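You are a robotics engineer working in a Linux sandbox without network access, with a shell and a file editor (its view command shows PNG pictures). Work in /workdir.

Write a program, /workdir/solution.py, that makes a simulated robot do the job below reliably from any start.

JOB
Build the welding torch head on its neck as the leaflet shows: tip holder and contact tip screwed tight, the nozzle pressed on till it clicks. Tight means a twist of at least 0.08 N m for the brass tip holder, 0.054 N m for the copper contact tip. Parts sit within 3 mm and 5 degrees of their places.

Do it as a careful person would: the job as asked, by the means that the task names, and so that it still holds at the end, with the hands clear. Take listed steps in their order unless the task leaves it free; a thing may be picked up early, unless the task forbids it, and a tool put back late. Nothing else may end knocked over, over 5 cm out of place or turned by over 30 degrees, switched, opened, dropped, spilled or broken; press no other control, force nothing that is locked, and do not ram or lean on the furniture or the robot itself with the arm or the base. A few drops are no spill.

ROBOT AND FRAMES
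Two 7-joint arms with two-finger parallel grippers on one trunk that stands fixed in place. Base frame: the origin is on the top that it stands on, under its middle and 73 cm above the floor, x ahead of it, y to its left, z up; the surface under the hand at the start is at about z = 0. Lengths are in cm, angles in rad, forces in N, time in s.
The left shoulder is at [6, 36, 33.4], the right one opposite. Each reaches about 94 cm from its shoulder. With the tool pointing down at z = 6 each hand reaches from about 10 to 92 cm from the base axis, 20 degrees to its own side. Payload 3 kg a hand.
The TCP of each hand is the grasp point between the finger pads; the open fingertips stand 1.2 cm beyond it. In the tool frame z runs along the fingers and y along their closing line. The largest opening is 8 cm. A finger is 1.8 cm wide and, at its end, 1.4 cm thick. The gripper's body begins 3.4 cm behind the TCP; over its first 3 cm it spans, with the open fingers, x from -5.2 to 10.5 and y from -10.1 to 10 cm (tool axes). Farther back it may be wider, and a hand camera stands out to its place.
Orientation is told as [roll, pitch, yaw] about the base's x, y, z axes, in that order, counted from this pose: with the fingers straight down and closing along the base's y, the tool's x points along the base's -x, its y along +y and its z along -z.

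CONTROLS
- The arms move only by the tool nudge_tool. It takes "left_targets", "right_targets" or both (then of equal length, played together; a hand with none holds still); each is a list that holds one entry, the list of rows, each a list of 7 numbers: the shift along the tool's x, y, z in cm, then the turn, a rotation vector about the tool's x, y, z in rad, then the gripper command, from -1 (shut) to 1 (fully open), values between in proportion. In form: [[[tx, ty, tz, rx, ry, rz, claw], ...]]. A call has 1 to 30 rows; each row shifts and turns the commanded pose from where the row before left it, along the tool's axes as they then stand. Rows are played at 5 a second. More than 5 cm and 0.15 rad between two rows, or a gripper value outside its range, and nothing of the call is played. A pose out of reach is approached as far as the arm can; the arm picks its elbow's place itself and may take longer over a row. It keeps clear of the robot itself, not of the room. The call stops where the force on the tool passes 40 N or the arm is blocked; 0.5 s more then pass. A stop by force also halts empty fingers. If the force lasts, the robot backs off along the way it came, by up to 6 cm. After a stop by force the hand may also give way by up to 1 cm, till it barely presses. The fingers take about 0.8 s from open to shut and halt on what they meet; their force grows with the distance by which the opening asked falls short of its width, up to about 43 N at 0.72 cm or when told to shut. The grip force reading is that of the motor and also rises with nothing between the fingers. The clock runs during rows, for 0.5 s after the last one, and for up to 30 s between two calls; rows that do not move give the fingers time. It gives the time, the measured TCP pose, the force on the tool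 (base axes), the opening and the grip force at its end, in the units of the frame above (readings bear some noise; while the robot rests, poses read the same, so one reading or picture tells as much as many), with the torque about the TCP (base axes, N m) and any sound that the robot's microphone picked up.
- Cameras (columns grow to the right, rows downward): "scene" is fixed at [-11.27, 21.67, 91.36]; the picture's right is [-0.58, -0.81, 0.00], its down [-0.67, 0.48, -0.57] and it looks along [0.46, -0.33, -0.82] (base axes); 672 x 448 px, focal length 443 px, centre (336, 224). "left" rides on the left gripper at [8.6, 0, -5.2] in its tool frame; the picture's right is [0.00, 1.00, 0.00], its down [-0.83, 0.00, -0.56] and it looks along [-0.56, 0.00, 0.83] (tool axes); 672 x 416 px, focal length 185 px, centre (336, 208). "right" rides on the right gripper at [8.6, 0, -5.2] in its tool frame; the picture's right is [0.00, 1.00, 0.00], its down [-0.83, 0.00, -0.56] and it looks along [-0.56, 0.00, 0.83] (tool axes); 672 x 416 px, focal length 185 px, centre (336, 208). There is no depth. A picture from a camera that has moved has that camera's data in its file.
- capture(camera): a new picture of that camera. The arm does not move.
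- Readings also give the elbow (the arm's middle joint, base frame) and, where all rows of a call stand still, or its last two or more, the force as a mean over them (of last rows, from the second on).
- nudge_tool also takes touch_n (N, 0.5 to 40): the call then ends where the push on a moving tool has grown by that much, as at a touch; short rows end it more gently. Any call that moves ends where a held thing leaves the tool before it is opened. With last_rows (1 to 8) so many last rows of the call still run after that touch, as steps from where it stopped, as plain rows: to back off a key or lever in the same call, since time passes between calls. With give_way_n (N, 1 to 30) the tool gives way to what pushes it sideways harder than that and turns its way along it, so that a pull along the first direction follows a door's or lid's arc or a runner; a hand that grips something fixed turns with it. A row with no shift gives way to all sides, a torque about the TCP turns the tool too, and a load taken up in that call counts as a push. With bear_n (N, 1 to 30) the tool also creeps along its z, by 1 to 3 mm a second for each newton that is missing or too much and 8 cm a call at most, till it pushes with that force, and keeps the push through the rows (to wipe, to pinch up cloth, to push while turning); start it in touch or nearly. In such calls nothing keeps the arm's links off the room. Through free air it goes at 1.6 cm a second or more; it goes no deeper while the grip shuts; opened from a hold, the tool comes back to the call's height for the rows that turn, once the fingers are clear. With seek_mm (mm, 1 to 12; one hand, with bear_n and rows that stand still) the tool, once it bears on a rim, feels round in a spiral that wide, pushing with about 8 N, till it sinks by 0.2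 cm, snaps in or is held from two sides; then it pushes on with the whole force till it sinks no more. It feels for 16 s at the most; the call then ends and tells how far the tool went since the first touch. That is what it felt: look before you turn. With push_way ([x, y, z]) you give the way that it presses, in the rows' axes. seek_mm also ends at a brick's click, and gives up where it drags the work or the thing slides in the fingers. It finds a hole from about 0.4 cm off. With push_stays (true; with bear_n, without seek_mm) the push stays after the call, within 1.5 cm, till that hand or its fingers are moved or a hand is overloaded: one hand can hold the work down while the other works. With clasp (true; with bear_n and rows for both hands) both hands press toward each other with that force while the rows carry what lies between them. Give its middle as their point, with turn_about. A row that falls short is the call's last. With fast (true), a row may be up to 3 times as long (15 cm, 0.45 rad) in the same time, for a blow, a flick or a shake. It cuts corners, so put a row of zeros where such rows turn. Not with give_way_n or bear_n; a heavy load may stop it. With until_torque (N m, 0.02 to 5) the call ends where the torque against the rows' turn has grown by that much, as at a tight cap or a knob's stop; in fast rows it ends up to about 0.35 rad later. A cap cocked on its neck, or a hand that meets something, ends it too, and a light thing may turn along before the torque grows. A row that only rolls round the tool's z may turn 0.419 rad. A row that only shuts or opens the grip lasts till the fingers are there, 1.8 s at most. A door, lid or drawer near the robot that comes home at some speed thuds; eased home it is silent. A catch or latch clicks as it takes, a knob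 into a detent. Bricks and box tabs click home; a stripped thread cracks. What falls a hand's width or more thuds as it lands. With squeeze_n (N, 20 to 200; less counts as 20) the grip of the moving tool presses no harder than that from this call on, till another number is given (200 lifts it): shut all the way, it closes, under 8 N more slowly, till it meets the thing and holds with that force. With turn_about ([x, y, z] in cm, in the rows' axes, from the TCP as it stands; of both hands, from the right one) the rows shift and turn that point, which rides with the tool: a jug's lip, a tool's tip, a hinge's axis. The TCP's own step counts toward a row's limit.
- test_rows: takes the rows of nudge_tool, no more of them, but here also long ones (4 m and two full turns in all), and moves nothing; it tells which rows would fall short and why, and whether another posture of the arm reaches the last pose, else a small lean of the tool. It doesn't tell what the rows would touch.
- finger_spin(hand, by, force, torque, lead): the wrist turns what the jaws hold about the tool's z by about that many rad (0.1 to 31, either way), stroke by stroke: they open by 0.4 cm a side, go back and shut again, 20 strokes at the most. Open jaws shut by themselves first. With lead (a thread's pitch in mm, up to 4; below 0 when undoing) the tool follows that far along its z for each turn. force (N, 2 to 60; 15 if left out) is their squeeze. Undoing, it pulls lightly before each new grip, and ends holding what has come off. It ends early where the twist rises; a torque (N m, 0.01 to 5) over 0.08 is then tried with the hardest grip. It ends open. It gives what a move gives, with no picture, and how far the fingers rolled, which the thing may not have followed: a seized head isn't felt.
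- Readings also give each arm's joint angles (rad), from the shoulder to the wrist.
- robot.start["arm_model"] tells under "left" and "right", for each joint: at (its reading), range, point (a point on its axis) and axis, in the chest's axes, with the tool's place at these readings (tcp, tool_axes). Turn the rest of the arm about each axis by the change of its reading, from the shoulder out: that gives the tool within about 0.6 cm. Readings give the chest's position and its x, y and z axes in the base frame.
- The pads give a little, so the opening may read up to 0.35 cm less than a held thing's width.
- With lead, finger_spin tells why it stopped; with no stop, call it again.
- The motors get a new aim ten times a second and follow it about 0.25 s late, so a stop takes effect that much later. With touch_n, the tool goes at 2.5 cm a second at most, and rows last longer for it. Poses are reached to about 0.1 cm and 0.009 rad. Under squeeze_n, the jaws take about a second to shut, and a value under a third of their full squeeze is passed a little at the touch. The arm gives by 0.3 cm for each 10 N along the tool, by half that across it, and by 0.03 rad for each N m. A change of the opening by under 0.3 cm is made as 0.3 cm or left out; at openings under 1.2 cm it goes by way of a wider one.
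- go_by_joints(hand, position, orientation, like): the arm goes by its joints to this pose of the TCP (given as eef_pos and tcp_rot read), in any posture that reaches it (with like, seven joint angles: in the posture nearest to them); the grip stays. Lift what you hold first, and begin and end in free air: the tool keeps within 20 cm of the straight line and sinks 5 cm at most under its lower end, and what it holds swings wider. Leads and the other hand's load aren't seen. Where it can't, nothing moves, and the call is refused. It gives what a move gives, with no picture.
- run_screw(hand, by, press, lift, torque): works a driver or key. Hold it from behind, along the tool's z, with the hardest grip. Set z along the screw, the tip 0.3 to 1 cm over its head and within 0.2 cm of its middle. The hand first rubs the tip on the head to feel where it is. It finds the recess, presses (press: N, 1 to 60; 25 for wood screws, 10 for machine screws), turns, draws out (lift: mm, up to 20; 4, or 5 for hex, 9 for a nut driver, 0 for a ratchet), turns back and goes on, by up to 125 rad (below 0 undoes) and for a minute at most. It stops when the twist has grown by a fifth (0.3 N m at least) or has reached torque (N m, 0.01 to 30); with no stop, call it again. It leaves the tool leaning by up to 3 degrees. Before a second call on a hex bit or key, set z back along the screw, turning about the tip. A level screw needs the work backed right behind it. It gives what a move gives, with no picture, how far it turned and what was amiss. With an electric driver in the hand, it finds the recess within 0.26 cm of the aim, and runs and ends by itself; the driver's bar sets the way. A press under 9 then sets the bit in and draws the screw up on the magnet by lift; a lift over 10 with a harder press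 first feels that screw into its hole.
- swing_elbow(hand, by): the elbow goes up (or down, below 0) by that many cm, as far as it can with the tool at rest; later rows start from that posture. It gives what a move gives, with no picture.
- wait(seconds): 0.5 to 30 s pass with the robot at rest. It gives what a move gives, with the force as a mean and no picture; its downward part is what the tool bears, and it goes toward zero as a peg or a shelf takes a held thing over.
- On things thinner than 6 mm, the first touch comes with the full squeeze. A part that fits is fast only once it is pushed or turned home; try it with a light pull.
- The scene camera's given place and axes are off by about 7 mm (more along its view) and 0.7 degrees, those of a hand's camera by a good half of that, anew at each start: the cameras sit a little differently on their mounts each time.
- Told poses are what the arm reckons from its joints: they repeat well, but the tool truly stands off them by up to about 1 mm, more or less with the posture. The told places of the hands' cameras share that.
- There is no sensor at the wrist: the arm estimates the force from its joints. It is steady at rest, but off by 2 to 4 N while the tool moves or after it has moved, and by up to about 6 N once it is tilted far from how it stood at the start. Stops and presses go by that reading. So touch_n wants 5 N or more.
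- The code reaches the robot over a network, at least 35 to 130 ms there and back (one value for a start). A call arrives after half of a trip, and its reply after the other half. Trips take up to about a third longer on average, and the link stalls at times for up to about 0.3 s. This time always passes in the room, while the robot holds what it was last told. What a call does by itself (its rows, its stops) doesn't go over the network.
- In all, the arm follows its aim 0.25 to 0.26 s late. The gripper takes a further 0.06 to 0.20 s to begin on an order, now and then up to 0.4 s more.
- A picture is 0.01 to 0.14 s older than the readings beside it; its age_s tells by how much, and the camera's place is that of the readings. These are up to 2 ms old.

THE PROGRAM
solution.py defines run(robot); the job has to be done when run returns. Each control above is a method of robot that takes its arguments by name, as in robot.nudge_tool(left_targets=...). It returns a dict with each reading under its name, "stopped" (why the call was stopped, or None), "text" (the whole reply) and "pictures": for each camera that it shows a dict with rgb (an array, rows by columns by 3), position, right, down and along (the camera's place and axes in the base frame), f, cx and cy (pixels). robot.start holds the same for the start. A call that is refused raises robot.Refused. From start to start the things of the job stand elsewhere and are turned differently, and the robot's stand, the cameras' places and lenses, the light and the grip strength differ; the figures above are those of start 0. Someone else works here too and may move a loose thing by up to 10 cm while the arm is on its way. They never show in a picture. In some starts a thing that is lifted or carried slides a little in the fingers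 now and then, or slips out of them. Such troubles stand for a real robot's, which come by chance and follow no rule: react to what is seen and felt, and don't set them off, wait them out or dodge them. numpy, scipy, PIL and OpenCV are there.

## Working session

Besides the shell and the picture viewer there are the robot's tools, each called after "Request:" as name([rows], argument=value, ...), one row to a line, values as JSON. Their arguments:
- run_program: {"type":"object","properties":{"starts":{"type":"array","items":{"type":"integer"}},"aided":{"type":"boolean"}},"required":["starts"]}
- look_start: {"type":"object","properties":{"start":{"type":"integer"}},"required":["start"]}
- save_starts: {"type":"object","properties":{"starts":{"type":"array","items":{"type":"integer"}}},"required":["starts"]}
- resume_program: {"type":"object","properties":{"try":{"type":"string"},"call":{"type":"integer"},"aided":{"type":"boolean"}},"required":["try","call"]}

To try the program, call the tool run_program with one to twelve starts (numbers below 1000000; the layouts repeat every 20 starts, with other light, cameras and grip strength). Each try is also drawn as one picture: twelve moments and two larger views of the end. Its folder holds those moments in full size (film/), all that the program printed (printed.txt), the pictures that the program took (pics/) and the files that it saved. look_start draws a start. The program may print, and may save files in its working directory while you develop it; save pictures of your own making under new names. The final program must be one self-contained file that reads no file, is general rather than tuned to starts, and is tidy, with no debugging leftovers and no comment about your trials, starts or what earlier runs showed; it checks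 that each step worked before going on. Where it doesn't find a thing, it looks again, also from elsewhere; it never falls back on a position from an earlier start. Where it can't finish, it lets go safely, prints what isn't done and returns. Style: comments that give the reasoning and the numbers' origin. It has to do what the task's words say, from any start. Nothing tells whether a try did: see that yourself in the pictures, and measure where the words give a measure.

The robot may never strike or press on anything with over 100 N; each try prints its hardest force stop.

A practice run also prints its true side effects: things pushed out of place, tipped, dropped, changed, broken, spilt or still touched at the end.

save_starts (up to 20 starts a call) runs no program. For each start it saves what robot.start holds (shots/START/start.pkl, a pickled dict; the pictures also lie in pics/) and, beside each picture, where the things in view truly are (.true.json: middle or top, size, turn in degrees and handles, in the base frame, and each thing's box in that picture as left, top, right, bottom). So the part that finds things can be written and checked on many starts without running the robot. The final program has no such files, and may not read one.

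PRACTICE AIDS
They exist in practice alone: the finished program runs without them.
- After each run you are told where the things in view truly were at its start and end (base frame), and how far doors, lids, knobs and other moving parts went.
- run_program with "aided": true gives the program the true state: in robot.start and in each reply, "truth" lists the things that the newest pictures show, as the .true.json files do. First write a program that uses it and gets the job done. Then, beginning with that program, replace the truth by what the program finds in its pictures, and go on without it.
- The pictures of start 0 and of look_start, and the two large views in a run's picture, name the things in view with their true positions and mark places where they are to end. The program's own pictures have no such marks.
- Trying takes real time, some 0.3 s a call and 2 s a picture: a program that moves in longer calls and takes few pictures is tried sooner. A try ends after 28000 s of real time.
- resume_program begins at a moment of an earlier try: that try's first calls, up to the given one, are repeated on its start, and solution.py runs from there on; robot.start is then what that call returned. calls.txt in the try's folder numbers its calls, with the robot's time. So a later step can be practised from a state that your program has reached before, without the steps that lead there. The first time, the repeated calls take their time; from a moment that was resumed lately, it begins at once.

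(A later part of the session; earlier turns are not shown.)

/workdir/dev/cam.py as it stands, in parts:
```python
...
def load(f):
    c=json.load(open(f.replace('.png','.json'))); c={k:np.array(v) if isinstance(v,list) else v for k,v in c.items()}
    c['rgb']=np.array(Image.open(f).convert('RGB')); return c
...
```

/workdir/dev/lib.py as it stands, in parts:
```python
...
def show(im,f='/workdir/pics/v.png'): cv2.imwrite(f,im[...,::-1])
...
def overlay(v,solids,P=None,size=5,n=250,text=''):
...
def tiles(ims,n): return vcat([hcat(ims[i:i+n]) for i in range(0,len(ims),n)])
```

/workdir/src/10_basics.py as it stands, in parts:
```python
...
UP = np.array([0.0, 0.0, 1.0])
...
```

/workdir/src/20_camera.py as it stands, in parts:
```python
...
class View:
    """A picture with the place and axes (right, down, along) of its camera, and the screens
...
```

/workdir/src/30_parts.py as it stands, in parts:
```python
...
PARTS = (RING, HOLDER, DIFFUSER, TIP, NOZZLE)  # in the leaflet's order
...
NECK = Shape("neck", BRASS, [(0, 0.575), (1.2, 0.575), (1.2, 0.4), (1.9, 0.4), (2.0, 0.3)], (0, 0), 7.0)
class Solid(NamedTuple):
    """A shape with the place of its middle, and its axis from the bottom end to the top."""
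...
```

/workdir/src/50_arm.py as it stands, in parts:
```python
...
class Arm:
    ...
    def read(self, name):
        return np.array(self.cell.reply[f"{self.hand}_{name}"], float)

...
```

```bash
cd /workdir && cat src/30_parts.py src/45_room.py
```

```text
# ---------------------------------------------------------------- the parts, and finding them

def warmth(rgb):
    """Red less blue as a share of the brightness. Shadows and highlights don't change it: it is
    -0.3 on the blue stand, nil on the bench, and 0.02 to 0.04 on nickel and on cream plastic."""
    return (rgb[..., 0] - rgb[..., 2]) / (rgb.sum(-1) + 30)


class Finish(NamedTuple):
    """A vivid finish has a hue in degrees, and a mix of red, green and blue that is nil on grey.
    A pale one shows by its warmth, and by steps of brightness as far as these can be trusted."""
    hue: float = None
    mix: tuple = None
    trust: float = 0.0

    def channels(self, rgb):
        """How much of the finish there is, scaled like a grey level, and the grey level."""
        tint = rgb @ self.mix if self.mix else 1500 * np.clip(warmth(rgb), -0.015, 0.04)
        return np.float32(np.stack([tint, rgb.mean(-1)], -1))

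    def step(self, slopes, mouth):
        """The step sought across an edge, from the channels' slopes away from the surface: the
        finish fades at the outline, and a bore's mouth is dark."""
        return np.where(mouth, -slopes[..., 1], self.trust * np.abs(slopes[..., 1]) - slopes[..., 0])

    def shows(self, rgb):
        """How much each pixel looks like this finish, from 0 to 1."""
        hue, saturation, _ = cv2.cvtColor(rgb, cv2.COLOR_RGB2HSV).transpose(2, 0, 1)
        vivid = np.clip((saturation - 0.2) / 0.2, 0, 1)
        if self.mix:
            return vivid * np.exp(-(((hue - self.hue + 180) % 360 - 180) / 13) ** 2)
        # The blurred edge of a vivid thing looks pale and warm, too.
        return (1 - ndimage.maximum_filter(vivid, 5)) * np.clip(warmth(rgb) / 0.02, -0.5, 1)


BRASS, COPPER, RED = Finish(45, (0.5, 0.5, -1)), Finish(22, (1, -0.3, -0.7)), Finish(8, (1, -0.7, -0.3))
CREAM, NICKEL = Finish(trust=0.5), Finish(trust=0.1)  # nickel's highlights are not its outline


class Shape:
    """A turned part: (height, radius) up its outside, the radii of the mouths of its bores at the
    bottom and at the top, and where its bottom end belongs. All were measured in pictures.
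    `grips` are the TCP's heights up the part for a hand across its lower half and for one from above."""

    def __init__(self, name, finish, profile, bores, seat, grips=(None, None)):
        self.name, self.finish, self.bores, self.seat = name, finish, bores, seat
        self.low_grip, self.top_grip = grips
        self.length, self.radius = profile[-1][0], max(r for _, r in profile)
        closed = np.array([(0, 0), *profile, (self.length, 0)])
        self.s, self.r = closed[:, 0] - self.length / 2, closed[:, 1]
        self.reversible = bores[0] == bores[1] and profile[0][1] == profile[-1][1]


RING = Shape("insulator ring", CREAM, [(0, 0.975), (1.2, 0.975)], (0.65, 0.65), 7.0, (-0.3, 1.35))
HOLDER = Shape("tip holder", BRASS, [(0, 0.7), (2.52, 0.7), (2.6, 0.62)], (0.48, 0.35), 8.2, (0.38, 2.6))
DIFFUSER = Shape("gas diffuser", RED, [(0, 0.975), (2.2, 0.975)], (0.77, 0.77), 8.2, (0.2, 2.0))
TIP = Shape("contact tip", COPPER, [(0, 0.21), (0.1, 0.3), (0.7, 0.3), (0.7, 0.5), (2.45, 0.5), (3.1, 0.27)],
            (0, 0), 10.1, (0.62, 2.9))
NOZZLE = Shape("gas nozzle", NICKEL, [(0, 1.23), (5.2, 1.23), (7.8, 0.93)], (1.04, 0.78), 5.5, (2.0, 4.9))
PARTS = (RING, HOLDER, DIFFUSER, TIP, NOZZLE)  # in the leaflet's order
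# The neck's brass end: the shoulder that takes the ring, and the threaded stud.
NECK = Shape("neck", BRASS, [(0, 0.575), (1.2, 0.575), (1.2, 0.4), (1.9, 0.4), (2.0, 0.3)], (0, 0), 7.0)


class Solid(NamedTuple):
    """A shape with the place of its middle, and its axis from the bottom end to the top."""
    shape: Shape
    at: np.ndarray
    axis: np.ndarray

    def point(self, height):
        return self.at + np.multiply.outer(np.asarray(height) - self.shape.length / 2, self.axis)

    def out_of(self, p, R):
        """From the frame of a tool at this pose into the base frame."""
        return Solid(self.shape, p + R @ self.at, R @ self.axis)

    def into(self, p, R):
        return Solid(self.shape, (self.at - p) @ R, self.axis @ R)

    def flipped(self):
        return Solid(self.shape, self.at, -self.axis)

    def contains(self, points):
        s = (points - self.at) @ self.axis
        r = np.linalg.norm(points - self.at - s[..., None] * self.axis, axis=-1)
        return r < np.interp(s, self.shape.s, self.shape.r, 0, 0) - 0.03

    def edges(self, view):
        """What a view shows of the outline and of a bore's mouth: points, tangents, sides away
        from the part's own surface, and which of them belong to the mouth."""
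        shape, axis = self.shape, self.axis
        height = (view.at - self.at) @ axis
        front = view.at - self.at - height * axis
        distance, front = np.linalg.norm(front), unit(front + 1e-9)
        aside = np.cross(axis, front)

        def radial(angle):
            return np.multiply.outer(np.cos(angle), front) + np.multiply.outer(np.sin(angle), aside)

        rows = []  # height, radius, angle, tangent (round, along, out), side (out, along), mouth
        s, r = shape.s, shape.r
        ds, dr = unit(np.column_stack([np.diff(s), np.diff(r)])).T
        round_ = np.linspace(0, 2 * np.pi, 36, endpoint=False)
        facing = (ds * (distance * np.cos(round_)[:, None] - r[1:]) - dr * (height - s[1:])) > 0
        for i in range(1, len(ds)):
            # A rim is outline where only one of the two faces that meet in it is turned to the eye.
            rows += [(s[i], r[i], a, 1, 0, 0, ds[i - 1] + ds[i], -dr[i - 1] - dr[i], 0)
                     for a in round_[facing[:, i - 1] != facing[:, i]][::1 if r[i] > 0.45 else 2]]
            # A cone or cylinder is outline along the two lines where the line of sight grazes it.
            graze = (r[i] + dr[i] / max(ds[i], 1e-9) * (height - s[i])) / max(distance, 1e-9)
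            if ds[i] > 0 and abs(graze) < 1:
                n = int((s[i + 1] - s[i]) / (0.2 * shape.radius) + 0.5)
                rows += [(s[i] + t * (s[i + 1] - s[i]), r[i] + t * (r[i + 1] - r[i]), sign * np.arccos(graze),
                          0, ds[i], dr[i], ds[i], -dr[i], 0) for t in (np.arange(n) + 0.5) / max(n, 1) for sign in (1, -1)]
        for end, bore in zip((-1, 1), shape.bores):
            if bore and end * height - shape.length / 2 > 0.3 * distance:
                rows += [(end * shape.length / 2, bore, a, 1, 0, 0, -1, 0, 1) for a in round_[::2]]
        table = np.array(rows)
        out, round_ = radial(table[:, 2]), radial(table[:, 2] + np.pi / 2)
        points = self.at + table[:, :1] * axis + table[:, 1:2] * out
        tangents = table[:, 3:4] * round_ + table[:, 4:5] * axis + table[:, 5:6] * out
        sides, mouth = table[:, 6:7] * out + table[:, 7:8] * axis, table[:, 8] > 0
        sight = points + np.linspace(-2, 2, 20)[:, None, None] * unit(view.at - points)
        keep = view.sees(points) & (mouth | ~self.contains(sight).any(0))
        return points[keep], tangents[keep], sides[keep], mouth[keep]


def search(guesses, views, shifts=np.zeros((1, 3)), blur=1.0):
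    """Try each guess at each shift. Returns (score, solid) for each guess, the best first.

    The score is the mean cosine between the picture's gradient and the edge's normal, so it
    hardly depends on the light; gradients no steeper than the grain count for little."""
    finish = guesses[0].shape.finish
    scores, counts = np.zeros((len(guesses), len(shifts))), np.zeros((len(guesses), 1))
    for view in views:
        smooth = cv2.GaussianBlur(finish.channels(view.rgb), (0, 0), blur)
        slopes = [cv2.Sobel(smooth, cv2.CV_32F, *d, ksize=1) / 2 for d in ((1, 0), (0, 1))]
        for k, guess in enumerate(guesses):
            points, tangents, sides, mouth = guess.edges(view)
            if len(points) < 8:
                continue
            pixels, normals = view.normals(points, tangents, sides)
            pixels = pixels + (view.project(guess.at + shifts) - view.project(guess.at))[:, None]
            (gx, gy), (nx, ny) = (sample(slope, pixels) for slope in slopes), np.float32(normals.T[..., None])
            over, along = finish.step(gx * nx + gy * ny, mouth), finish.step(gx * ny - gy * nx, mouth)
            scores[k] += np.sum(over / np.sqrt(over ** 2 + along ** 2 + 16 / blur), 1)
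            counts[k] += len(points)
    scores /= counts + 15  # so that a few edge points can't score high by chance
    found = [(row.max(), guess._replace(at=guess.at + shifts[row.argmax()])) for row, guess in zip(scores, guesses)]
    return sorted(found, key=lambda pair: -pair[0])


def refine(solid, views, axes, spread, reaches=(3, 2, 1.5)):
    """Fit a solid to the edges in the views. `spread` is how far it is expected to be off: three
    shifts along and three turns about `axes`. Returns it, and the share of its edges that fit."""
    def moved(e):
        return axes @ (e[:3] * spread[:3]), turn(axes @ (e[3:] * spread[3:]))

    guess, finish, e, spread = solid, solid.shape.finish, np.zeros(6), np.asarray(spread)
    for reach in reaches:
        found, count = [], 0
        shift, R = moved(e)
        for view in views:
            points, tangents, sides, mouth = solid.edges(view)
            if len(points) < 8:
                continue
            pixels, normals = view.normals(points, tangents, sides)
            edges, steep = view.find_edges(pixels, normals, reach, finish.channels,
                                           lambda slopes: finish.step(slopes, mouth[:, None]))
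            keep = steep > 2.5  # grey levels a pixel; the grain reaches about 1.5
            # A mouth's edge is a chamfer, whose look changes with the light, so it weighs less.
            weight = np.minimum(steep / 8, 1) * np.where(mouth, 0.5, 1)
            found.append((view, (points[keep] - solid.at) @ R, edges[keep], normals[keep], weight[keep]))
            count += len(points)

        def misses(e, weighted):
            shift, R = moved(e)
            return np.concatenate([np.zeros(0)] + [
                np.sum((view.project(guess.at + shift + local @ R.T) - edge) * normal, 1) * weight ** weighted
                for view, local, edge, normal, weight in found])

        # Neighbouring edge points err alike, so each counts as good to 1 px only. Far ones are
        # weighed down afresh in each round.
        for _ in range(4):
            miss = misses(e, True)
            slopes = np.column_stack([(misses(e + 1e-3 * d, True) - miss) / 1e-3 for d in np.eye(6)])
            trust = 1 / (1 + (misses(e, False) / (0.3 * reach)) ** 2)
            e = e - np.linalg.solve(slopes.T * trust @ slopes + np.eye(6), slopes.T * trust @ miss + e)
        shift, R = moved(e)
        solid = Solid(guess.shape, guess.at + shift, R @ guess.axis)
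    return solid, np.sum(np.abs(misses(e, False)) < 0.8) / max(count, 20)


# ---------------------------------------------------------------- the bench and what stands on it

CELL = 0.2  # cm to a cell of the maps
BENCH = np.stack(np.meshgrid(np.arange(-4, 66, CELL), np.arange(-50, 50, CELL), [0.0], indexing="ij"), -1)[:, :, 0]
# The neck's stand as boxes round the neck's foot, y toward the gas pipe: plate, post, clamp, pipe.
STAND = np.array([((-3.5, -3.9, 0), (3.5, 8.4, 0.7)), ((-2, -3.1, 0), (2, -1.2, 3.2)),
                  ((-1.65, -3.05, 0), (1.65, 1.9, 5.05)), ((-0.8, 1.9, 0), (0.8, 8.2, 3.4))])
PLATE = STAND[0, 1, 2]
RACK = np.array([(-2, -2.5, 0), (2, 2.5, 1.2)])
SLEEVE = Shape("neck's sleeve", None, [(0, 1.24), (0.45, 1.24), (0.45, 0.98), (1.95, 0.98)], (0, 0), 5.05)
# The leaflet stands like an easel, 42 cm wide and 26.5 cm high; its face leans back by this much.
LEAN = 0.58
WALL = 66.0  # the hands stay short of this; the wall behind the bench is some 70 cm ahead
# The robot's own fixed parts as balls (x, y, z, radius): the arms' feet, and the mast between
# them with its foot and bracket.
ROBOT = np.array([(5, y, z, 10) for y in (-36, 36) for z in range(0, 45, 4)] + [(1, 0, z, 3) for z in range(10, 60, 2)]
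                 + [(0, 0, 0, 5.5), (0, 0, 3, 5.5), (0, 0, 6, 5.5), (5, 0, 9, 3.8)], float)


def top_view(view, z):
    """A picture redrawn on the level plane at height z, and where that plane is in sight."""
    points = BENCH + z * UP
    return sample(view.rgb, view.project(points)), view.sees(points)


def agreed(maps):
    """The mean of (values, in sight) maps over the views; nil where fewer than two see a place."""
    count = sum(seen.astype(int) for _, seen in maps)
    return (sum(values * seen for values, seen in maps) / np.maximum(count, 1) * (count >= 2)).astype(np.float32)


def peaks(values, blur, count):
    """The bench places of a map's highest peaks, after a blur of so many cm."""
    values = cv2.GaussianBlur(values, (0, 0), blur / CELL)
    tops = (values == ndimage.maximum_filter(values, int(4 * blur / CELL))) & (values > 0.15 * values.max())
    return BENCH[tops][np.argsort(-values[tops])[:count]]


def grid(*spans):
    """All combinations of the values along each axis."""
    return np.stack(np.meshgrid(*spans, indexing="ij"), -1).reshape(-1, len(spans))


def box_surface(low, high, spacing):
    """Points on the faces of a box."""
    points = grid(*[np.linspace(a, b, int((b - a) / spacing) + 2) for a, b in zip(low, high)])
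    return points[np.any(np.isclose(points, low) | np.isclose(points, high), 1)]


def balls(points, radius):
    return np.column_stack([points, np.broadcast_to(radius, len(points))])


def extent(p, R, boxes):
    """The lowest and the highest coordinates of a hand's boxes in the base frame."""
    middles, halves = p + boxes.mean(1) @ R.T, (boxes[:, 1] - boxes[:, 0]) / 2 @ np.abs(R.T)
    return (middles - halves).min(0), (middles + halves).max(0)


def clearance(p, R, boxes, obstacles):
    """How far a hand's boxes are from the balls, the wall and, fingers apart, the bench."""
    local = R.T @ (obstacles[:, :3] - p).T
    gaps = np.maximum(np.maximum(boxes[:, 0, :, None] - local, local - boxes[:, 1, :, None]), 0)
    nearest = np.min(np.sqrt(np.sum(gaps ** 2, 1).min(0)) - obstacles[:, 3], initial=99)
    low, high = extent(p, R, boxes[2:])
    return min(nearest, low[2] - 0.3, WALL - high[0])


def balls_of(solid, margin=0.1):
    """A solid as rings of small balls."""
    shape = solid.shape
    s, angle = grid(np.linspace(0.01, shape.length - 0.01, int(shape.length / 0.4) + 2), np.arange(12) * np.pi / 6).T
    u, v = across(solid.axis)
    out = np.outer(np.cos(angle), u) + np.outer(np.sin(angle), v)
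    return balls(solid.point(s) + np.interp(s - shape.length / 2, shape.s, shape.r)[:, None] * out, margin)


def find_rectangle(views, box, coloured):
    """The best match, from 0 to 1, of a box's top to a colour, with its middle and its yaw."""
    values = agreed([(coloured(rgb), seen) for rgb, seen in (top_view(view, box[1, 2]) for view in views)])
    cells, matches = grid(*[np.arange(-45, 46) * CELL] * 2, [0.0]), []
    for yaw in np.radians(np.arange(0, 180, 2)):
        outside = np.max((np.abs(cells @ turn(yaw * UP)) - (box[1] - box[0]) / 2)[:, :2], 1).reshape(91, 91)
        # The colour just inside the edge and not just outside; the middle may be covered.
        weights = np.float32(-outside * np.exp(-(outside / 0.8) ** 2))
        match = cv2.filter2D(values, -1, weights / weights[weights > 0].sum())
        matches.append((match.max(), BENCH.reshape(-1, 3)[match.argmax()], yaw))
    return max(matches, key=lambda match: match[0])


def find_rack(views):
    """The middle and axes of the empty rack for contact tips, or None."""
    match, middle, yaw = find_rectangle(
        views, RACK, lambda rgb: np.clip(np.minimum(warmth(rgb), 0.1 - warmth(rgb)) / 0.025, 0, 1))
    return (middle, turn(yaw * UP)) if match > 0.45 else None


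def find_stand(views):
    """The neck and the axes of its stand, or None. The neck is near one end of the blue plate."""
    low, high = STAND[0]
    _, middle, yaw = find_rectangle(views, STAND[0], lambda rgb: np.clip(-warmth(rgb) / 0.12, 0, 1))
    found = []
    for axes in (turn(yaw * UP), turn((yaw + np.pi) * UP)):
        guess = Solid(NECK, middle - axes @ [0, (low[1] + high[1]) / 2, 0] + 8.0 * UP, UP)
        found.append((*search([guess], views, grid(*[np.arange(-0.8, 0.81, 0.1)] * 2, [0.0]))[0], axes))
    score, neck, axes = max(found, key=lambda entry: entry[0])
    return (refine(neck, views, np.eye(3), [0.2, 0.2] + [1e-3] * 4)[0], axes) if score > 0.4 else None


def find_leaflet(views, neck):
    """A point on the foot of the leaflet's face, and axes with x level into it, or None.

    Only on the true face does its print look alike from all places."""
    details = []
    for view in views:
        grey = view.rgb.mean(2)
        detail = cv2.GaussianBlur(grey, (0, 0), 1.5) - cv2.GaussianBlur(grey, (0, 0), 5)
        details.append(np.pad((np.tanh(detail / 10) * view.unscreened())[1:-1, 1:-1], 1))
    face = grid(np.arange(1, 20, 0.5), np.arange(-8, 13, 0.5)) @ [[LEAN, 0, 1], [0, 1, 0]]
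    feet = np.r_[neck.at[:2], 0] + np.outer(np.arange(4, 30, 0.25), heading(0))
    matches = []
    for yaw in np.radians(np.arange(-21, 21.1, 1.5)):
        points = feet[:, None] + face @ turn(yaw * UP).T
        seen = np.array([sample(detail, view.project(points)) for view, detail in zip(views, details)])
        energy = np.sum(seen ** 2, (0, 2))
        likeness = (np.sum(seen.sum(0) ** 2, 1) - energy) / (energy + 0.1 * len(face))
        matches.append((likeness.max(), feet[likeness.argmax()], turn(yaw * UP)))
    likeness, foot, axes = max(matches, key=lambda match: match[0])
    return (foot, axes) if likeness > 0.9 else None


def find_clutter(views, known):
    """The map's cells under other work: broad dark or coloured patches that are not `known`."""
    odd = agreed([((np.ptp(rgb, axis=2) > 0.26 * rgb.max(2)) | (rgb.mean(2) < 64), seen)
                  for rgb, seen in (top_view(view, 0.5) for view in views)])
    disc = cv2.getStructuringElement(cv2.MORPH_ELLIPSE, (21, 21))  # wider than any part or tape
    broad = cv2.morphologyEx(np.uint8((odd > 0.45) & ~known), cv2.MORPH_OPEN, disc)
    return ndimage.binary_fill_holes(cv2.morphologyEx(broad, cv2.MORPH_CLOSE, disc, iterations=2))


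def resting_poses(shape, place):
    """The ways a part can rest on the bench at a place: on either end, or on its side."""
    steps = 36 if shape.length > 5 else 24
    axes = [UP, -UP] + [heading(2 * np.pi * i / steps) for i in range(steps)]
    if shape.reversible:
        axes = axes[:1] + axes[2:2 + steps // 2]
    return [Solid(shape, place + UP * (shape.length / 2 if axis[2] else shape.radius), axis) for axis in axes]


def cells_at(values, points):
    return ndimage.map_coordinates(np.float32(values), (points - BENCH[0, 0]).reshape(-1, 3).T[:2] / CELL, order=1)


def standing_out(solid, values):
    """How much higher a map is on a part than a little way outside it."""
    inside = solid.at + 0.8 * (balls_of(solid)[:, :3] - solid.at)
    rim = np.array([heading(angle) for angle in np.arange(12) * np.pi / 6]) * (solid.shape.radius + 1.1)
    outside = solid.point([0.2, solid.shape.length - 0.2])[:, None] + rim
    return np.clip(cells_at(values, inside).mean() - max(np.percentile(cells_at(values, outside), 70), 0), 0, 1)


def best_resting_pose(shape, place, views, span, blur):
    """The (score, solid) that fits best within `span` of a place, on the bench or the stand's plate."""
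    steps = np.linspace(-span, span, 13)
    ranked = search(resting_poses(shape, place), views[:3], grid(steps, steps, [0.0, PLATE]), blur)
    fitted = [refine(solid, views, np.eye(3), [0.3, 0.3, 0.2, 0.1, 0.1, 0.15], (2 * blur, 2, 1.5))[0]
              for _, solid in ranked[:4]]
    return search(fitted, views)[0]


def find_part(shape, views, allowed):
    """Where a part may lie, as (score, solid): at the patches of its finish, the pose whose
    outline fits best. The true part scores 0.6 to 0.9."""
    values = agreed([(shape.finish.shows(rgb), seen)
                     for rgb, seen in (top_view(view, shape.radius + 0.3) for view in views)])
    blur, found = (shape.radius + shape.length / 2) / 3, []
    # Less the surroundings' share, so that large things of the same finish don't count.
    for place in peaks((values - cv2.GaussianBlur(values, (0, 0), 3 * blur / CELL)) * allowed, blur, 5):
        seeing = sorted((view for view in views if view.sees(place + UP)),
                        key=lambda view: np.linalg.norm(view.at - place))
        score, solid = best_resting_pose(shape, place, seeing, 0.15 * shape.length + 0.4, 1.5)
        found.append((score * (0.4 + 0.6 * standing_out(solid, values)), solid))
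    return found


class Room:
    """What the hands must keep clear of, as small balls, and what blocks the cameras' sight."""

    def __init__(self):
        self.neck = None
        self.loose = {}  # where each part that is still to be fitted was last seen
        self.built = []  # the parts on the neck
        self.doubted = {shape: [] for shape in PARTS}  # places where a closer look didn't show it

    def survey(self, views):
        """Find the things that stay; false if the neck or the leaflet doesn't show."""
        stand = find_stand(views)
        leaflet = stand and find_leaflet(views, stand[0])
        if not leaflet:
            return False
        (self.neck, axes), (foot, facing) = stand, leaflet
        base = np.r_[self.neck.at[:2], 0]
        # The neighbours' leaflets stand in a row with this one, so the board is taken as endless.
        board = frame(facing @ [LEAN, 0, 1], facing[:, 0])
        self.stand, self.board = (base, axes), (foot, board, np.array([[(-0.5, -70, -1), (1, 70, 31)]]))
        ahead = (BENCH - foot) @ facing[:, 0] < -0.5
        on_stand = np.all(np.abs(((BENCH - base) @ axes - STAND[0].mean(0))[..., :2]) < [5, 8], -1)
        clutter = find_clutter(views, on_stand | ~ahead)
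        self.open_bench = ahead & ~ndimage.binary_dilation(clutter, np.ones((3, 3)), 12)
        for x, y, _, radius in ROBOT[ROBOT[:, 2] == 0]:
            self.open_bench &= np.hypot(BENCH[..., 0] - x, BENCH[..., 1] - y) > radius + 1.5
        cells = BENCH[::5, ::5][clutter[::5, ::5]]
        # The radii are margins for how well each was found. Other work stands up to 7 cm high.
        things = [balls(base + box_surface(*box, 0.4) @ axes.T, 0.05) for box in STAND]
        things += [balls_of(self.on_neck(SLEEVE)), balls_of(self.on_neck(NECK)),
                   balls(foot + grid([0.0], np.arange(-45, 45.0), np.arange(0, 32.0)) @ board.T, 0.7)]
        things += [balls(cells + z * UP, 0.7) for z in (1, 3, 5, 7)] + [ROBOT]
        rack = find_rack(views)
        if rack:
            self.open_bench &= np.any(np.abs((BENCH - rack[0]) @ rack[1]) > RACK[1] + 0.3, -1)
            things.append(balls(rack[0] + box_surface(*RACK, 0.6) @ rack[1].T, 0.3))
        self.fixed = np.vstack(things)
        return True

    def locate(self, shapes, views):
        """Look for loose parts; the ones most easily told go first, and then claim their places."""
        allowed = self.open_bench.copy()
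        for shape in (DIFFUSER, HOLDER, TIP, NOZZLE, RING):
            if shape in shapes:
                found = [(score - 0.15 * sum(np.linalg.norm(solid.at - at) < 1.5 for at in self.doubted[shape]), solid)
                         for score, solid in find_part(shape, views, allowed)]
                score, solid = max(found, key=lambda pair: pair[0], default=(0, None))
                if score > 0.45:
                    self.loose[shape] = solid
            if shape in self.loose:
                spine = self.loose[shape].point(np.linspace(0, shape.length, 9))
                allowed &= np.linalg.norm((BENCH[:, :, None] - spine)[..., :2], axis=-1).min(2) > shape.radius + 0.3

    def on_neck(self, shape, neck=None):
        """A shape at its seat."""
        return Solid(shape, np.r_[(neck or self.neck).at[:2], shape.seat + shape.length / 2], UP)

    @property
    def top(self):
        return max(shape.seat + shape.length for shape in [NECK] + self.built)

    def screens(self):
        if not self.neck:
            return []
        column = [(-0.7, -0.7, 0), (0.7, 0.7, max(shape.seat + shape.length for shape in [SLEEVE] + self.built))]
        return [(*self.stand, np.r_[STAND[1:], [column]]), self.board]

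    def obstacles(self, near, but=None):
        """The balls within a hand's size of a place, less those of one part."""
        solids = [self.on_neck(shape) for shape in self.built] + list(self.loose.values())
        found = np.vstack([self.fixed] + [balls_of(solid, 0.15) for solid in solids if solid.shape is not but])
        return found[np.linalg.norm(found[:, :3] - near, axis=1) < 32]

    def clearance(self, p, R, opening, held=None):
        """How far a hand at this pose, with what it holds, is from touching anything."""
        boxes = gripper_boxes(opening)
        if held:
            half = np.abs(held.axis) * held.shape.length / 2 + held.shape.radius
            boxes = np.r_[boxes, [(held.at - half, held.at + half)]]
        if not self.neck:  # till the survey, all that is known is that the leaflets stand far out
            return min(WALL - extent(p, R, boxes)[1][0], p[2] - (27 if p[0] > 40 else 15))
        return clearance(p, R, boxes, self.obstacles(p, held and held.shape))
```

```bash
cd /workdir && cat src/40_joints.py dev/tap.py dev/lib.py dev/ed.py mk.sh; ls runs | tail -5; ls runs/027_start10
```

```text
# ---------------------------------------------------------------- the arm's joints

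class Joints:
    """One arm's kinematics, from the model that the robot gives. Postures come in batches."""

    def __init__(self, start, hand):
        model = start["arm_model"][hand]
        chest, origin = np.array(start["chest axes"]).T, np.array(start["chest position"])
        self.rest, self.range = np.array(model["at"]), np.array(model["range"])
        self.points = np.array(model["point"]) @ chest.T + origin
        self.axes = unit(np.array(model["axis"]) @ chest.T)
        self.tcp = chest @ model["tcp"] + origin
        self.tool = turn(rotvec_of(chest @ np.array(model["tool_axes"]).T))
        self.shoulder = self.points[0]

    def forward(self, q):
        """The TCP, the tool's axes, and a point and the axis of each joint."""
        turns = turn(((q - self.rest)[..., None] * self.axes).reshape(-1, 3)).reshape(-1, 7, 3, 3)
        R, shift = np.tile(np.eye(3), (len(q), 1, 1)), np.zeros((len(q), 3))
        points, axes = np.empty((2, len(q), 7, 3))
        for i in range(7):
            points[:, i], axes[:, i] = R @ self.points[i] + shift, R @ self.axes[i]
            R = R @ turns[:, i]
            shift = points[:, i] - R @ self.points[i]
        return R @ self.tcp + shift, R @ self.tool, points, axes

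    def solve(self, p, R, q, lean):
        """Newton's method from postures q, with the elbow `lean` cm to the left of the upright
        plane through shoulder and wrist (None: as it is). Returns the postures and which of
        them reach the pose."""
        left = unit(np.cross(UP, p - 20 * R[:, 2] - self.shoulder))
        if lean is None:
            lean = (self.forward(q)[2][:, 3] - self.shoulder) @ left
        for _ in range(30):
            at, tool, points, axes = self.forward(q)
            miss = np.column_stack([(p - at) / 30, rotvec_of(R @ tool.transpose(0, 2, 1)),
                                    (lean - (points[:, 3] - self.shoulder) @ left) / 30])
            elbow = np.cross(axes, points[:, 3:4] - points) @ left * (np.arange(7) < 3)
            J = np.concatenate([np.cross(axes, at[:, None] - points) / 30, axes, elbow[..., None] / 30], 2)
            step = np.linalg.solve(J @ J.transpose(0, 2, 1) + 1e-3 * np.eye(7), J @ miss[..., None])[..., 0]
            q = q + step / np.maximum(1, 2 * np.abs(step).max(1, keepdims=True))
            q = np.clip(q, self.range[:, 0] + 0.08, self.range[:, 1] - 0.08)
            if np.abs(step).max() < 1e-3:
                break
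        return q, np.linalg.norm(miss[:, :6], axis=1) < 3e-3

    def postures(self, p, R, near):
        """Postures that reach a pose, the easiest first: joints mid-range, elbow upright, and
        not far from `near`."""
        out = p - 20 * R[:, 2] - self.shoulder  # the wrist lies 20 cm behind the TCP
        bearing = self.axes[0, 2] * np.arctan2(out[1], out[0])
        lean, roll = np.meshgrid([0.0, -7, 7, -14, 14], [-2.7, -0.8, 1.1])
        seeds = np.array([[bearing, 0.3, 0, 2.3, 0, 0.7, r] for r in roll.ravel()])
        q, reached = self.solve(p, R, seeds, lean.ravel())
        strain = (q - self.range.mean(1)) / np.ptp(self.range, axis=1) * 2
        cost = (np.sum(strain ** 8 + 0.02 * (q - near) ** 2, 1) + 0.1 * q[:, 2] ** 2
                + 0.3 * (lean.ravel() / 14) ** 2)
        found = []
        for i in np.argsort(cost):
            if reached[i] and all(np.abs(q[i] - other).max() > 0.15 for other in found):
                found.append(q[i])
        return found


# ---- development only: records every call
import pickle as _pk, time as _tm, traceback as _tb
np.set_printoptions(precision=2, suppress=True, linewidth=200)
def log(*a):
    with open('log.txt','a') as f: print(*a,file=f)
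_NOTES=[]; _T=[None]
def _f(x):
    if isinstance(x,Solid): return '%s@%s/%s'%(x.shape.name.split()[-1],x.at.round(2),x.axis.round(3))
    if isinstance(x,Grasp): return '%s p%s rpy%s op%.1f c%.2f'%(x.purpose,x.p.round(2),np.degrees(Rotation.from_matrix(x.R@TOOL_DOWN).as_euler('xyz')).round(),x.opening,x.cost)
    if isinstance(x,Arm): return x.hand
    if isinstance(x,Shape): return x.name
    if isinstance(x,View): return 'v%d'%x.n
    if isinstance(x,(tuple,list)): return '('+', '.join(_f(y) for y in x)+')'
    if isinstance(x,(float,np.floating)): return '%.3f'%x
    if isinstance(x,Cell): return ''
    return str(x).replace('\n','')[:60]
def _plain(x):
    if isinstance(x,Solid): return ('solid',x.shape.name,x.at,x.axis)
    if isinstance(x,View): return ('view',x.n)
    if isinstance(x,(Arm,Cell,Shape,Grasp)): return _f(x)
    if isinstance(x,(tuple,list)): return [_plain(y) for y in x]
    return x
def _wrap(owner,name,args=True,enter=False):
    g=owner if isinstance(owner,dict) else None
    fn=g[name] if g is not None else getattr(owner,name)
    def w(*a,**k):
        if enter: log('>>',name,_f(a) if args else '')
        A=_plain(a); t=_tm.process_time(); r=fn(*a,**k)
        if not enter: log('  =',name,_f(a) if args else '','->',_f(r),'%.1fs'%(_tm.process_time()-t)); _NOTES.append((name,A,_plain(r)))
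        return r
    if g is not None: g[name]=w
    else: setattr(owner,name,w)
for _n in _WRAP_FUNCS if '_WRAP_FUNCS' in globals() else ('settle','shows','refit_held','height_on_neck','wide_bore_votes'):
    if _n in globals(): _wrap(globals(),_n)
for _n in ('choose_grasp',): _wrap(Cell,_n)
for _n in ('survey','measure_neck','inspect','straddle','set_down','hand_over','put_on','screw','press','fit','recover','move_aside'):
    if hasattr(Cell,_n): _wrap(Cell,_n,enter=True)
_cal=calibrate
def calibrate(p):
    r=_cal(p); log('  = calibrate',r[0].round(3).tolist(),'%.2f'%r[1]); return r
_look=Arm.look; _VIEWS={}
def _lk(s):
    v=_look(s); v.n=len(_T[0].rec); _VIEWS[v.n]=(v.at,v.axes,v.screens,s.gain); return v
Arm.look=_lk
_loc=Room.locate
def _lc(s,shapes,views):
    t=_tm.process_time(); _loc(s,shapes,views); log('  = locate',[_f(s.loose.get(x)) for x in shapes],'neck',s.neck.at,'%.0fs'%(_tm.process_time()-t))
Room.locate=_lc
_mn=Cell.measure_neck
def _m(s,a): _mn(s,a); log('  = neck',a.hand,a.neck.at.round(3).tolist())
Cell.measure_neck=_m
class _Tap:
    def __init__(s,r): s._r=r; s.start=r.start; s.Refused=r.Refused; s.rec=[]
    def __getattr__(s,n):
        def f(**k):
            short={a:(b if 'targets' not in a else len(b[0])) for a,b in k.items() if a not in('like','orientation','position','hand','camera','push_way')}
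            try: r=getattr(s._r,n)(**k)
            except s.Refused as e:
                s.rec.append((n,k,('refused',str(e)))); log('#%d'%len(s.rec),n,'REFUSED',np.round(k.get('position',0),1),e); raise
            c=dict(r); c['pictures']={a:dict(b,rgb=cv2.imencode('.png',b['rgb'])[1]) for a,b in r.get('pictures',{}).items()}
            s.rec.append((n,k,c))
            h=k.get('hand') or k.get('camera') or ('left' if 'left_targets' in k else 'right')
            if n=='capture': log('#%d'%len(s.rec),'capture',h,' '.join('%s %s/%s'%(t['name'].split()[-1],t['centre'],t.get('tilt')) for t in r.get('truth',[]) if t['name'].split()[-1] in('ring','holder','diffuser','tip','nozzle')))
            else: log('#%d'%len(s.rec),n[:5],h[0],'t',r['t'],r[h+'_eef_pos'],r[h+'_tcp_rot'],'op',r[h+'_opening'],'F',r[h+'_wrist_force'],*['%s=%s'%(a.replace('left_','').replace('right_','')[:7],b) for a,b in short.items()],(r['stopped'] or '')[:150],*['%s: %s'%(a,b) for a,b in r.items() if not a.startswith(('left','right','chest','text','truth','pict','stopped')) and a!='t'])
            return r
        return f
_run=run
def run(robot):
    t=_T[0]=_Tap(robot)
    try: _run(t)
    finally: _pk.dump((robot.start,t.rec),open('rec.pkl','wb')); _pk.dump((_NOTES,_VIEWS),open('notes.pkl','wb'))
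import glob,pickle,sys
for _f in sorted(glob.glob('/workdir/src/*.py')): exec(compile(open(_f).read(),_f,'exec'))
np.set_printoptions(precision=3,suppress=True,linewidth=170)
def loadlog(f,cal=None):
    L=pickle.load(open(f,'rb')); E={}
    for h in ('left','right'):
        P=[(c,c['open']) for c in L if c['hand']==h and c['tag']=='cal']
        if P: E[h],q=calibrate(P); print(h,E[h],round(q,2))
        elif cal: E[h]=cal[h]
    for c in L:
        if c['hand'] in E:
            p,R=c['tool']; a,A=mounted(E[c['hand']]); c['view']=View(c,p+R@a,R@A)
    return L,E
def rect(v,P,axis,w,lo,hi,S=150):
    """rectify onto plane through axis facing camera, with grid"""
    P=np.array(P,float); axis=unit(np.array(axis,float)); e=unit(np.cross(axis,v.at-P))
    xs=np.arange(-w,w,1/S)+.5/S; zs=np.arange(hi,lo,-1/S)-.5/S
    X=P+xs[None,:,None]*e+zs[:,None,None]*axis
    im=cv2.remap(v.rgb,(v.project(X)-.5).astype(np.float32),None,cv2.INTER_CUBIC)
    for x in np.arange(-int(w*2)/2,w,.5):
        for z in np.arange(np.ceil(lo*2)/2,hi,.5):
            cv2.circle(im,(int((x+w)*S),int((hi-z)*S)),2 if (x%1==0 and z%1==0) else 1,(255,0,0),-1)
    for z in np.arange(np.ceil(lo),hi): cv2.putText(im,'%g'%z,(2,int((hi-z)*S)+4),0,.45,(255,255,0),1)
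    return im
def hcat(ims):
    H=max(i.shape[0] for i in ims); return np.hstack([np.pad(i,((0,H-i.shape[0]),(0,4),(0,0))) for i in ims])
def vcat(ims):
    W=max(i.shape[1] for i in ims); return np.vstack([np.pad(i,((0,4),(0,W-i.shape[1]),(0,0))) for i in ims])
def show(im,f='/workdir/pics/v.png'): cv2.imwrite(f,im[...,::-1])
def zoom(v,P,size=4,n=400,up=(0,0,1)):
    P=np.asarray(P,float); a=unit(P-v.at); r=unit(np.cross(a,up)); d=np.cross(a,r)
    g=(np.arange(n)+.5-n/2)/n*size; X=P+g[None,:,None]*r+g[:,None,None]*d
    return cv2.remap(v.rgb,(v.project(X)-.5).astype(np.float32),None,cv2.INTER_CUBIC)
def plane(v,O,ex,ey,xr,yr,S=40,grid=1):
    xs=np.arange(xr[0],xr[1],1/S)+.5/S; ys=np.arange(yr[0],yr[1],1/S)+.5/S
    X=np.array(O,float)+xs[None,:,None]*np.array(ex)+ys[:,None,None]*np.array(ey)
    im=cv2.remap(v.rgb,(v.project(X)-.5).astype(np.float32),None,cv2.INTER_CUBIC)
    if grid:
      for x in np.arange(np.ceil(xr[0]),xr[1],grid):
        for y in np.arange(np.ceil(yr[0]),yr[1],grid):
            cv2.circle(im,(int((x-xr[0])*S),int((y-yr[0])*S)),3 if (x%5==0 and y%5==0) else 1,(255,255,0) if x==0 or y==0 else (255,0,0),-1)
    return im
def loadrec(run,cal=None):
    """views of a tapped run: list of dicts with n (call number), hand, view, truth"""
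    start,rec=pickle.load(open(f'/workdir/runs/{run}/rec.pkl','rb')); last=start; L=[]
    for i,(n,k,r) in enumerate(rec):
        if isinstance(r,tuple) or n=='test_rows': continue
        if n=='capture':
            h=k['camera']; c=dict(r['pictures'][h]); c['rgb']=cv2.imdecode(c['rgb'],1); c['hand']=h; c['n']=i+1; c['truth']=r.get('truth',[])
            if h!='scene':
                c['tool']=(np.array(last[h+'_eef_pos']),Rotation.from_euler('xyz',last[h+'_tcp_rot']).as_matrix()@TOOL_DOWN); c['open']=last[h+'_opening']
            L.append(c)
        else: last=r
    E={}
    for h in ('left','right'):
        P=[(c,c['open']) for c in L if c['hand']==h][:4]
        if cal: E[h]=cal[h]
        elif P: E[h],q=calibrate(P); E[h+'q']=round(q,2)
    for c in L:
        if c['hand'] in E:
            p,R=c['tool']; a,A=mounted(E[c['hand']]); c['view']=View(c,p+R@a,R@A,[(p,R,gripper_boxes(c['open'])[:5])])
    return L,E
def tru(c,name):
    for t in c['truth']:
        if t['name'].endswith(name): return t
def gains(L):
    G={}
    for c in L:
        if 'view' not in c: continue
        h=c['hand']
        if h not in G: G[h]=128/np.median(c['rgb'][100:260,150:520].reshape(-1,3),0)
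        v=c['view']; c['view']=View(c,v.at,v.axes,[(*c['tool'],gripper_boxes(c['open'])[:5])],G[h])
    return G
def u8(im): return np.clip(im,0,255).astype(np.uint8)
def overlay(v,solids,P=None,size=5,n=250,text=''):
    P=solids[0].at if P is None else np.asarray(P,float)
    u=v.project(P); d=max((P-v.at)@v.axes[:,2],1); w=size*v.f/d; s=n/w
    M=np.array([[s,0,n/2-s*(u[0]-.5)-.5],[0,s,n/2-s*(u[1]-.5)-.5]])
    im=u8(cv2.warpAffine(v.rgb,M,(n,n),flags=cv2.INTER_CUBIC))
    for so,col in zip(solids,((0,255,0),(255,0,255),(0,255,255),(255,255,0))):
        pts=so.edges(v)[0]
        for q in (v.project(pts)-u)*s+n/2-.5: cv2.circle(im,(int(q[0]*8),int(q[1]*8)),8,col,-1,cv2.LINE_AA,3)
    for i,t in enumerate(text.split('\n')): cv2.putText(im,t,(2,12+13*i),0,.4,(255,255,0),1)
    return im
def tiles(ims,n): return vcat([hcat(ims[i:i+n]) for i in range(0,len(ims),n)])
def sub(f,a,b):
    f='/workdir/src/'+f if '/' not in f else f
    s=open(f).read(); assert s.count(a)==1,(f,a,s.count(a)); open(f,'w').write(s.replace(a,b))
def between(f,a,b,new):
    f='/workdir/src/'+f if '/' not in f else f
    s=open(f).read(); assert s.count(a)==1,(f,a,s.count(a)); i=s.index(a); j=s.index(b,i+len(a)) if b else len(s); open(f,'w').write(s[:i]+new+s[j:])
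#!/bin/bash
cd /workdir; cat src/*.py "$@" > solution.py; python3 -c "exec(open('solution.py').read())"
024_start75
024_start77
025_start12
026_start10
027_start10
calls.txt
film
film.png
log.txt
notes.pkl
pics
printed.txt
rec.pkl
solution.py
```

```bash
cd /workdir && cat > dev/notes.py <<'EOF'
exec(open('/workdir/dev/lib.py').read())
SH={s.name:s for s in PARTS+(NECK,)}
def loadnotes(run):
    start,rec=pickle.load(open(f'/workdir/runs/{run}/rec.pkl','rb'))
    N,V=pickle.load(open(f'/workdir/runs/{run}/notes.pkl','rb'))
    views={}
    for n,(at,axes,screens,gain) in V.items():
        _,k,r=rec[n-1]; c=dict(r['pictures'][k['camera']]); c['rgb']=cv2.imdecode(c['rgb'],1)
        v=View(c,at,axes,screens,gain); v.n=n; v.truth=r.get('truth',[]); v.hand=k['camera']; views[n]=v
    def un(x):
        if isinstance(x,tuple) and x and isinstance(x[0],str):
            if x[0]=='solid': return Solid(SH[x[1]],x[2],x[3])
            if x[0]=='view': return views[x[1]]
        if isinstance(x,list): return [un(y) for y in x]
        return x
    return [(n,un(a),un(r)) for n,a,r in N],views,rec
EOF
cat > dev/t12.py <<'EOF'
exec(open('/workdir/dev/notes.py').read())
N,V,rec=loadnotes('027_start10')
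ims=[]
for n,a,r in N:
    if n=='height_on_neck':
        s,v=a; print(s.shape.name,s.at,r,v.n,v.hand,v.at,[(t['name'],t['centre']) for t in v.truth if t['name'].endswith(s.shape.name.split()[-1])])
        t=[t for t in v.truth if t['name'].endswith(s.shape.name.split()[-1])][0]
        ims.append(overlay(v,[s._replace(at=s.at+r*UP),s._replace(at=np.r_[s.at[:2],t['centre'][2]])],size=5,n=450,text=s.shape.name))
show(tiles(ims,2))
EOF
python3 dev/t12.py; grep -n "neck" runs/027_start10/log.txt | cut -c1-200; ls shots/10; python3 -c "
import json;d=json.load(open('/workdir/shots/10/pics/000_scene.true.json'));print(d)" | cut -c1-1500
```

```text
insulator ring [36.978 12.009  7.51 ] 0.14796535612279182 105 right [29.551  7.953 15.339] [('insulator ring', [37.0, 12.0, 7.6])]
tip holder [36.994 12.059  9.314] 0.6399039422521842 153 left [29.292 16.292 18.691] [('brass tip holder', [37.0, 12.0, 10.0])]
tip holder [36.994 12.059  9.314] -0.04831307301297727 167 left [29.229 16.222 18.653] [('brass tip holder', [37.0, 12.0, 9.5])]
gas diffuser [36.978 12.009  9.21 ] 0.24815384671112994 202 right [29.61   7.924 17.439] [('gas diffuser', [37.0, 12.0, 9.3])]
50:  = locate ['ring@[34.66 24.05  0.5 ]/[-0.03 -0.01  1.  ]', 'holder@[24.35 22.5   0.68]/[0.55 0.83 0.  ]', 'diffuser@[25.7  -3.78  1.15]/[-0.    0.01  1.  ]', 'tip@[40.63  1.84  0.43]/[-0.04 -0.96 
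51:>> measure_neck (, right)
61:  = neck right [36.978, 12.009, 7.91]
62:>> measure_neck (, left)
76:  = neck left [36.994, 12.059, 7.814]
126:  = height_on_neck (ring@[36.98 12.01  7.51]/[0. 0. 1.], v105) -> 0.148 0.1s
195:  = height_on_neck (holder@[36.99 12.06  9.31]/[0. 0. 1.], v153) -> 0.640 0.1s
211:  = height_on_neck (holder@[36.99 12.06  9.31]/[0. 0. 1.], v167) -> -0.048 0.1s
259:  = height_on_neck (diffuser@[36.98 12.01  9.21]/[0. 0. 1.], v202) -> 0.248 0.1s
pics
start.pkl
{'time_s': 0.0, 'things': [{'name': 'insulator ring', 'centre': [34.7, 23.9, 0.6], 'size': [2.0, 1.9, 1.2], 'yaw': 117.0, 'tilt': 0, 'foot_top_z': [0.0, 1.2], 'box': [254, 204, 267, 218]}, {'name': 'gas diffuser', 'centre': [25.8, -3.8, 1.1], 'size': [2.0, 1.9, 2.2], 'yaw': -11.0, 'tilt': 0, 'foot_top_z': [0.0, 2.2], 'box': [432, 235, 446, 250]}, {'name': 'brass tip holder', 'centre': [24.4, 22.4, 0.7], 'size': [1.4, 1.4, 2.6], 'yaw': -123.0, 'tilt': 90, 'foot_top_z': [0.0, 1.4], 'box': [266, 264, 285, 279]}, {'name': 'copper contact tip', 'centre': [40.7, 1.9, 0.5], 'size': [1.0, 1.0, 3.1], 'yaw': -86.0, 'tilt': 90, 'foot_top_z': [0.0, 1.0], 'box': [380, 156, 399, 164]}, {'name': 'gas nozzle', 'centre': [13.8, 19.3, 1.2], 'size': [2.5, 2.4, 7.8], 'yaw': 30.0, 'tilt': 90, 'foot_top_z': [0.0, 2.4], 'box': [278, 316, 327, 359]}, {'name': 'torch head leaflet', 'centre': [57.8, 14.4, 13.3], 'size': [42.0, 19.3, 26.5], 'yaw': -99.0, 'tilt': 0, 'foot_top_z': [0.0, 26.5], 'box': [161, 0, 443, 132]}, {'name': 'striped capacitor', 'centre': [42.0, -16.5, 3.5], 'size': [3.5, 3.5, 5.5], 'yaw': -90.0, 'tilt': 0, 'foot_top_z': [0.7, 6.2], 'box': [488, 116, 517, 147]}, {'name': 'striped capacitor', 'centre': [35.0, -16.5, 3.5], 'size': [3.5, 3.5, 5.5], 'yaw': 0.0, 'tilt': 0, 'foot_top_z': [0.7, 6.2], 'box':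 [496, 157, 526, 187]}, {'name': 'board relay', 'centre': [42.5, -22.9, 2.1], 'size': [2.9, 1.6, 2.7], 'yaw': 0.0, 'tilt': 0, 'foot_top_z': [0.7, 3.4], 'box': [529, 116, 546, 139]}, {'na
```

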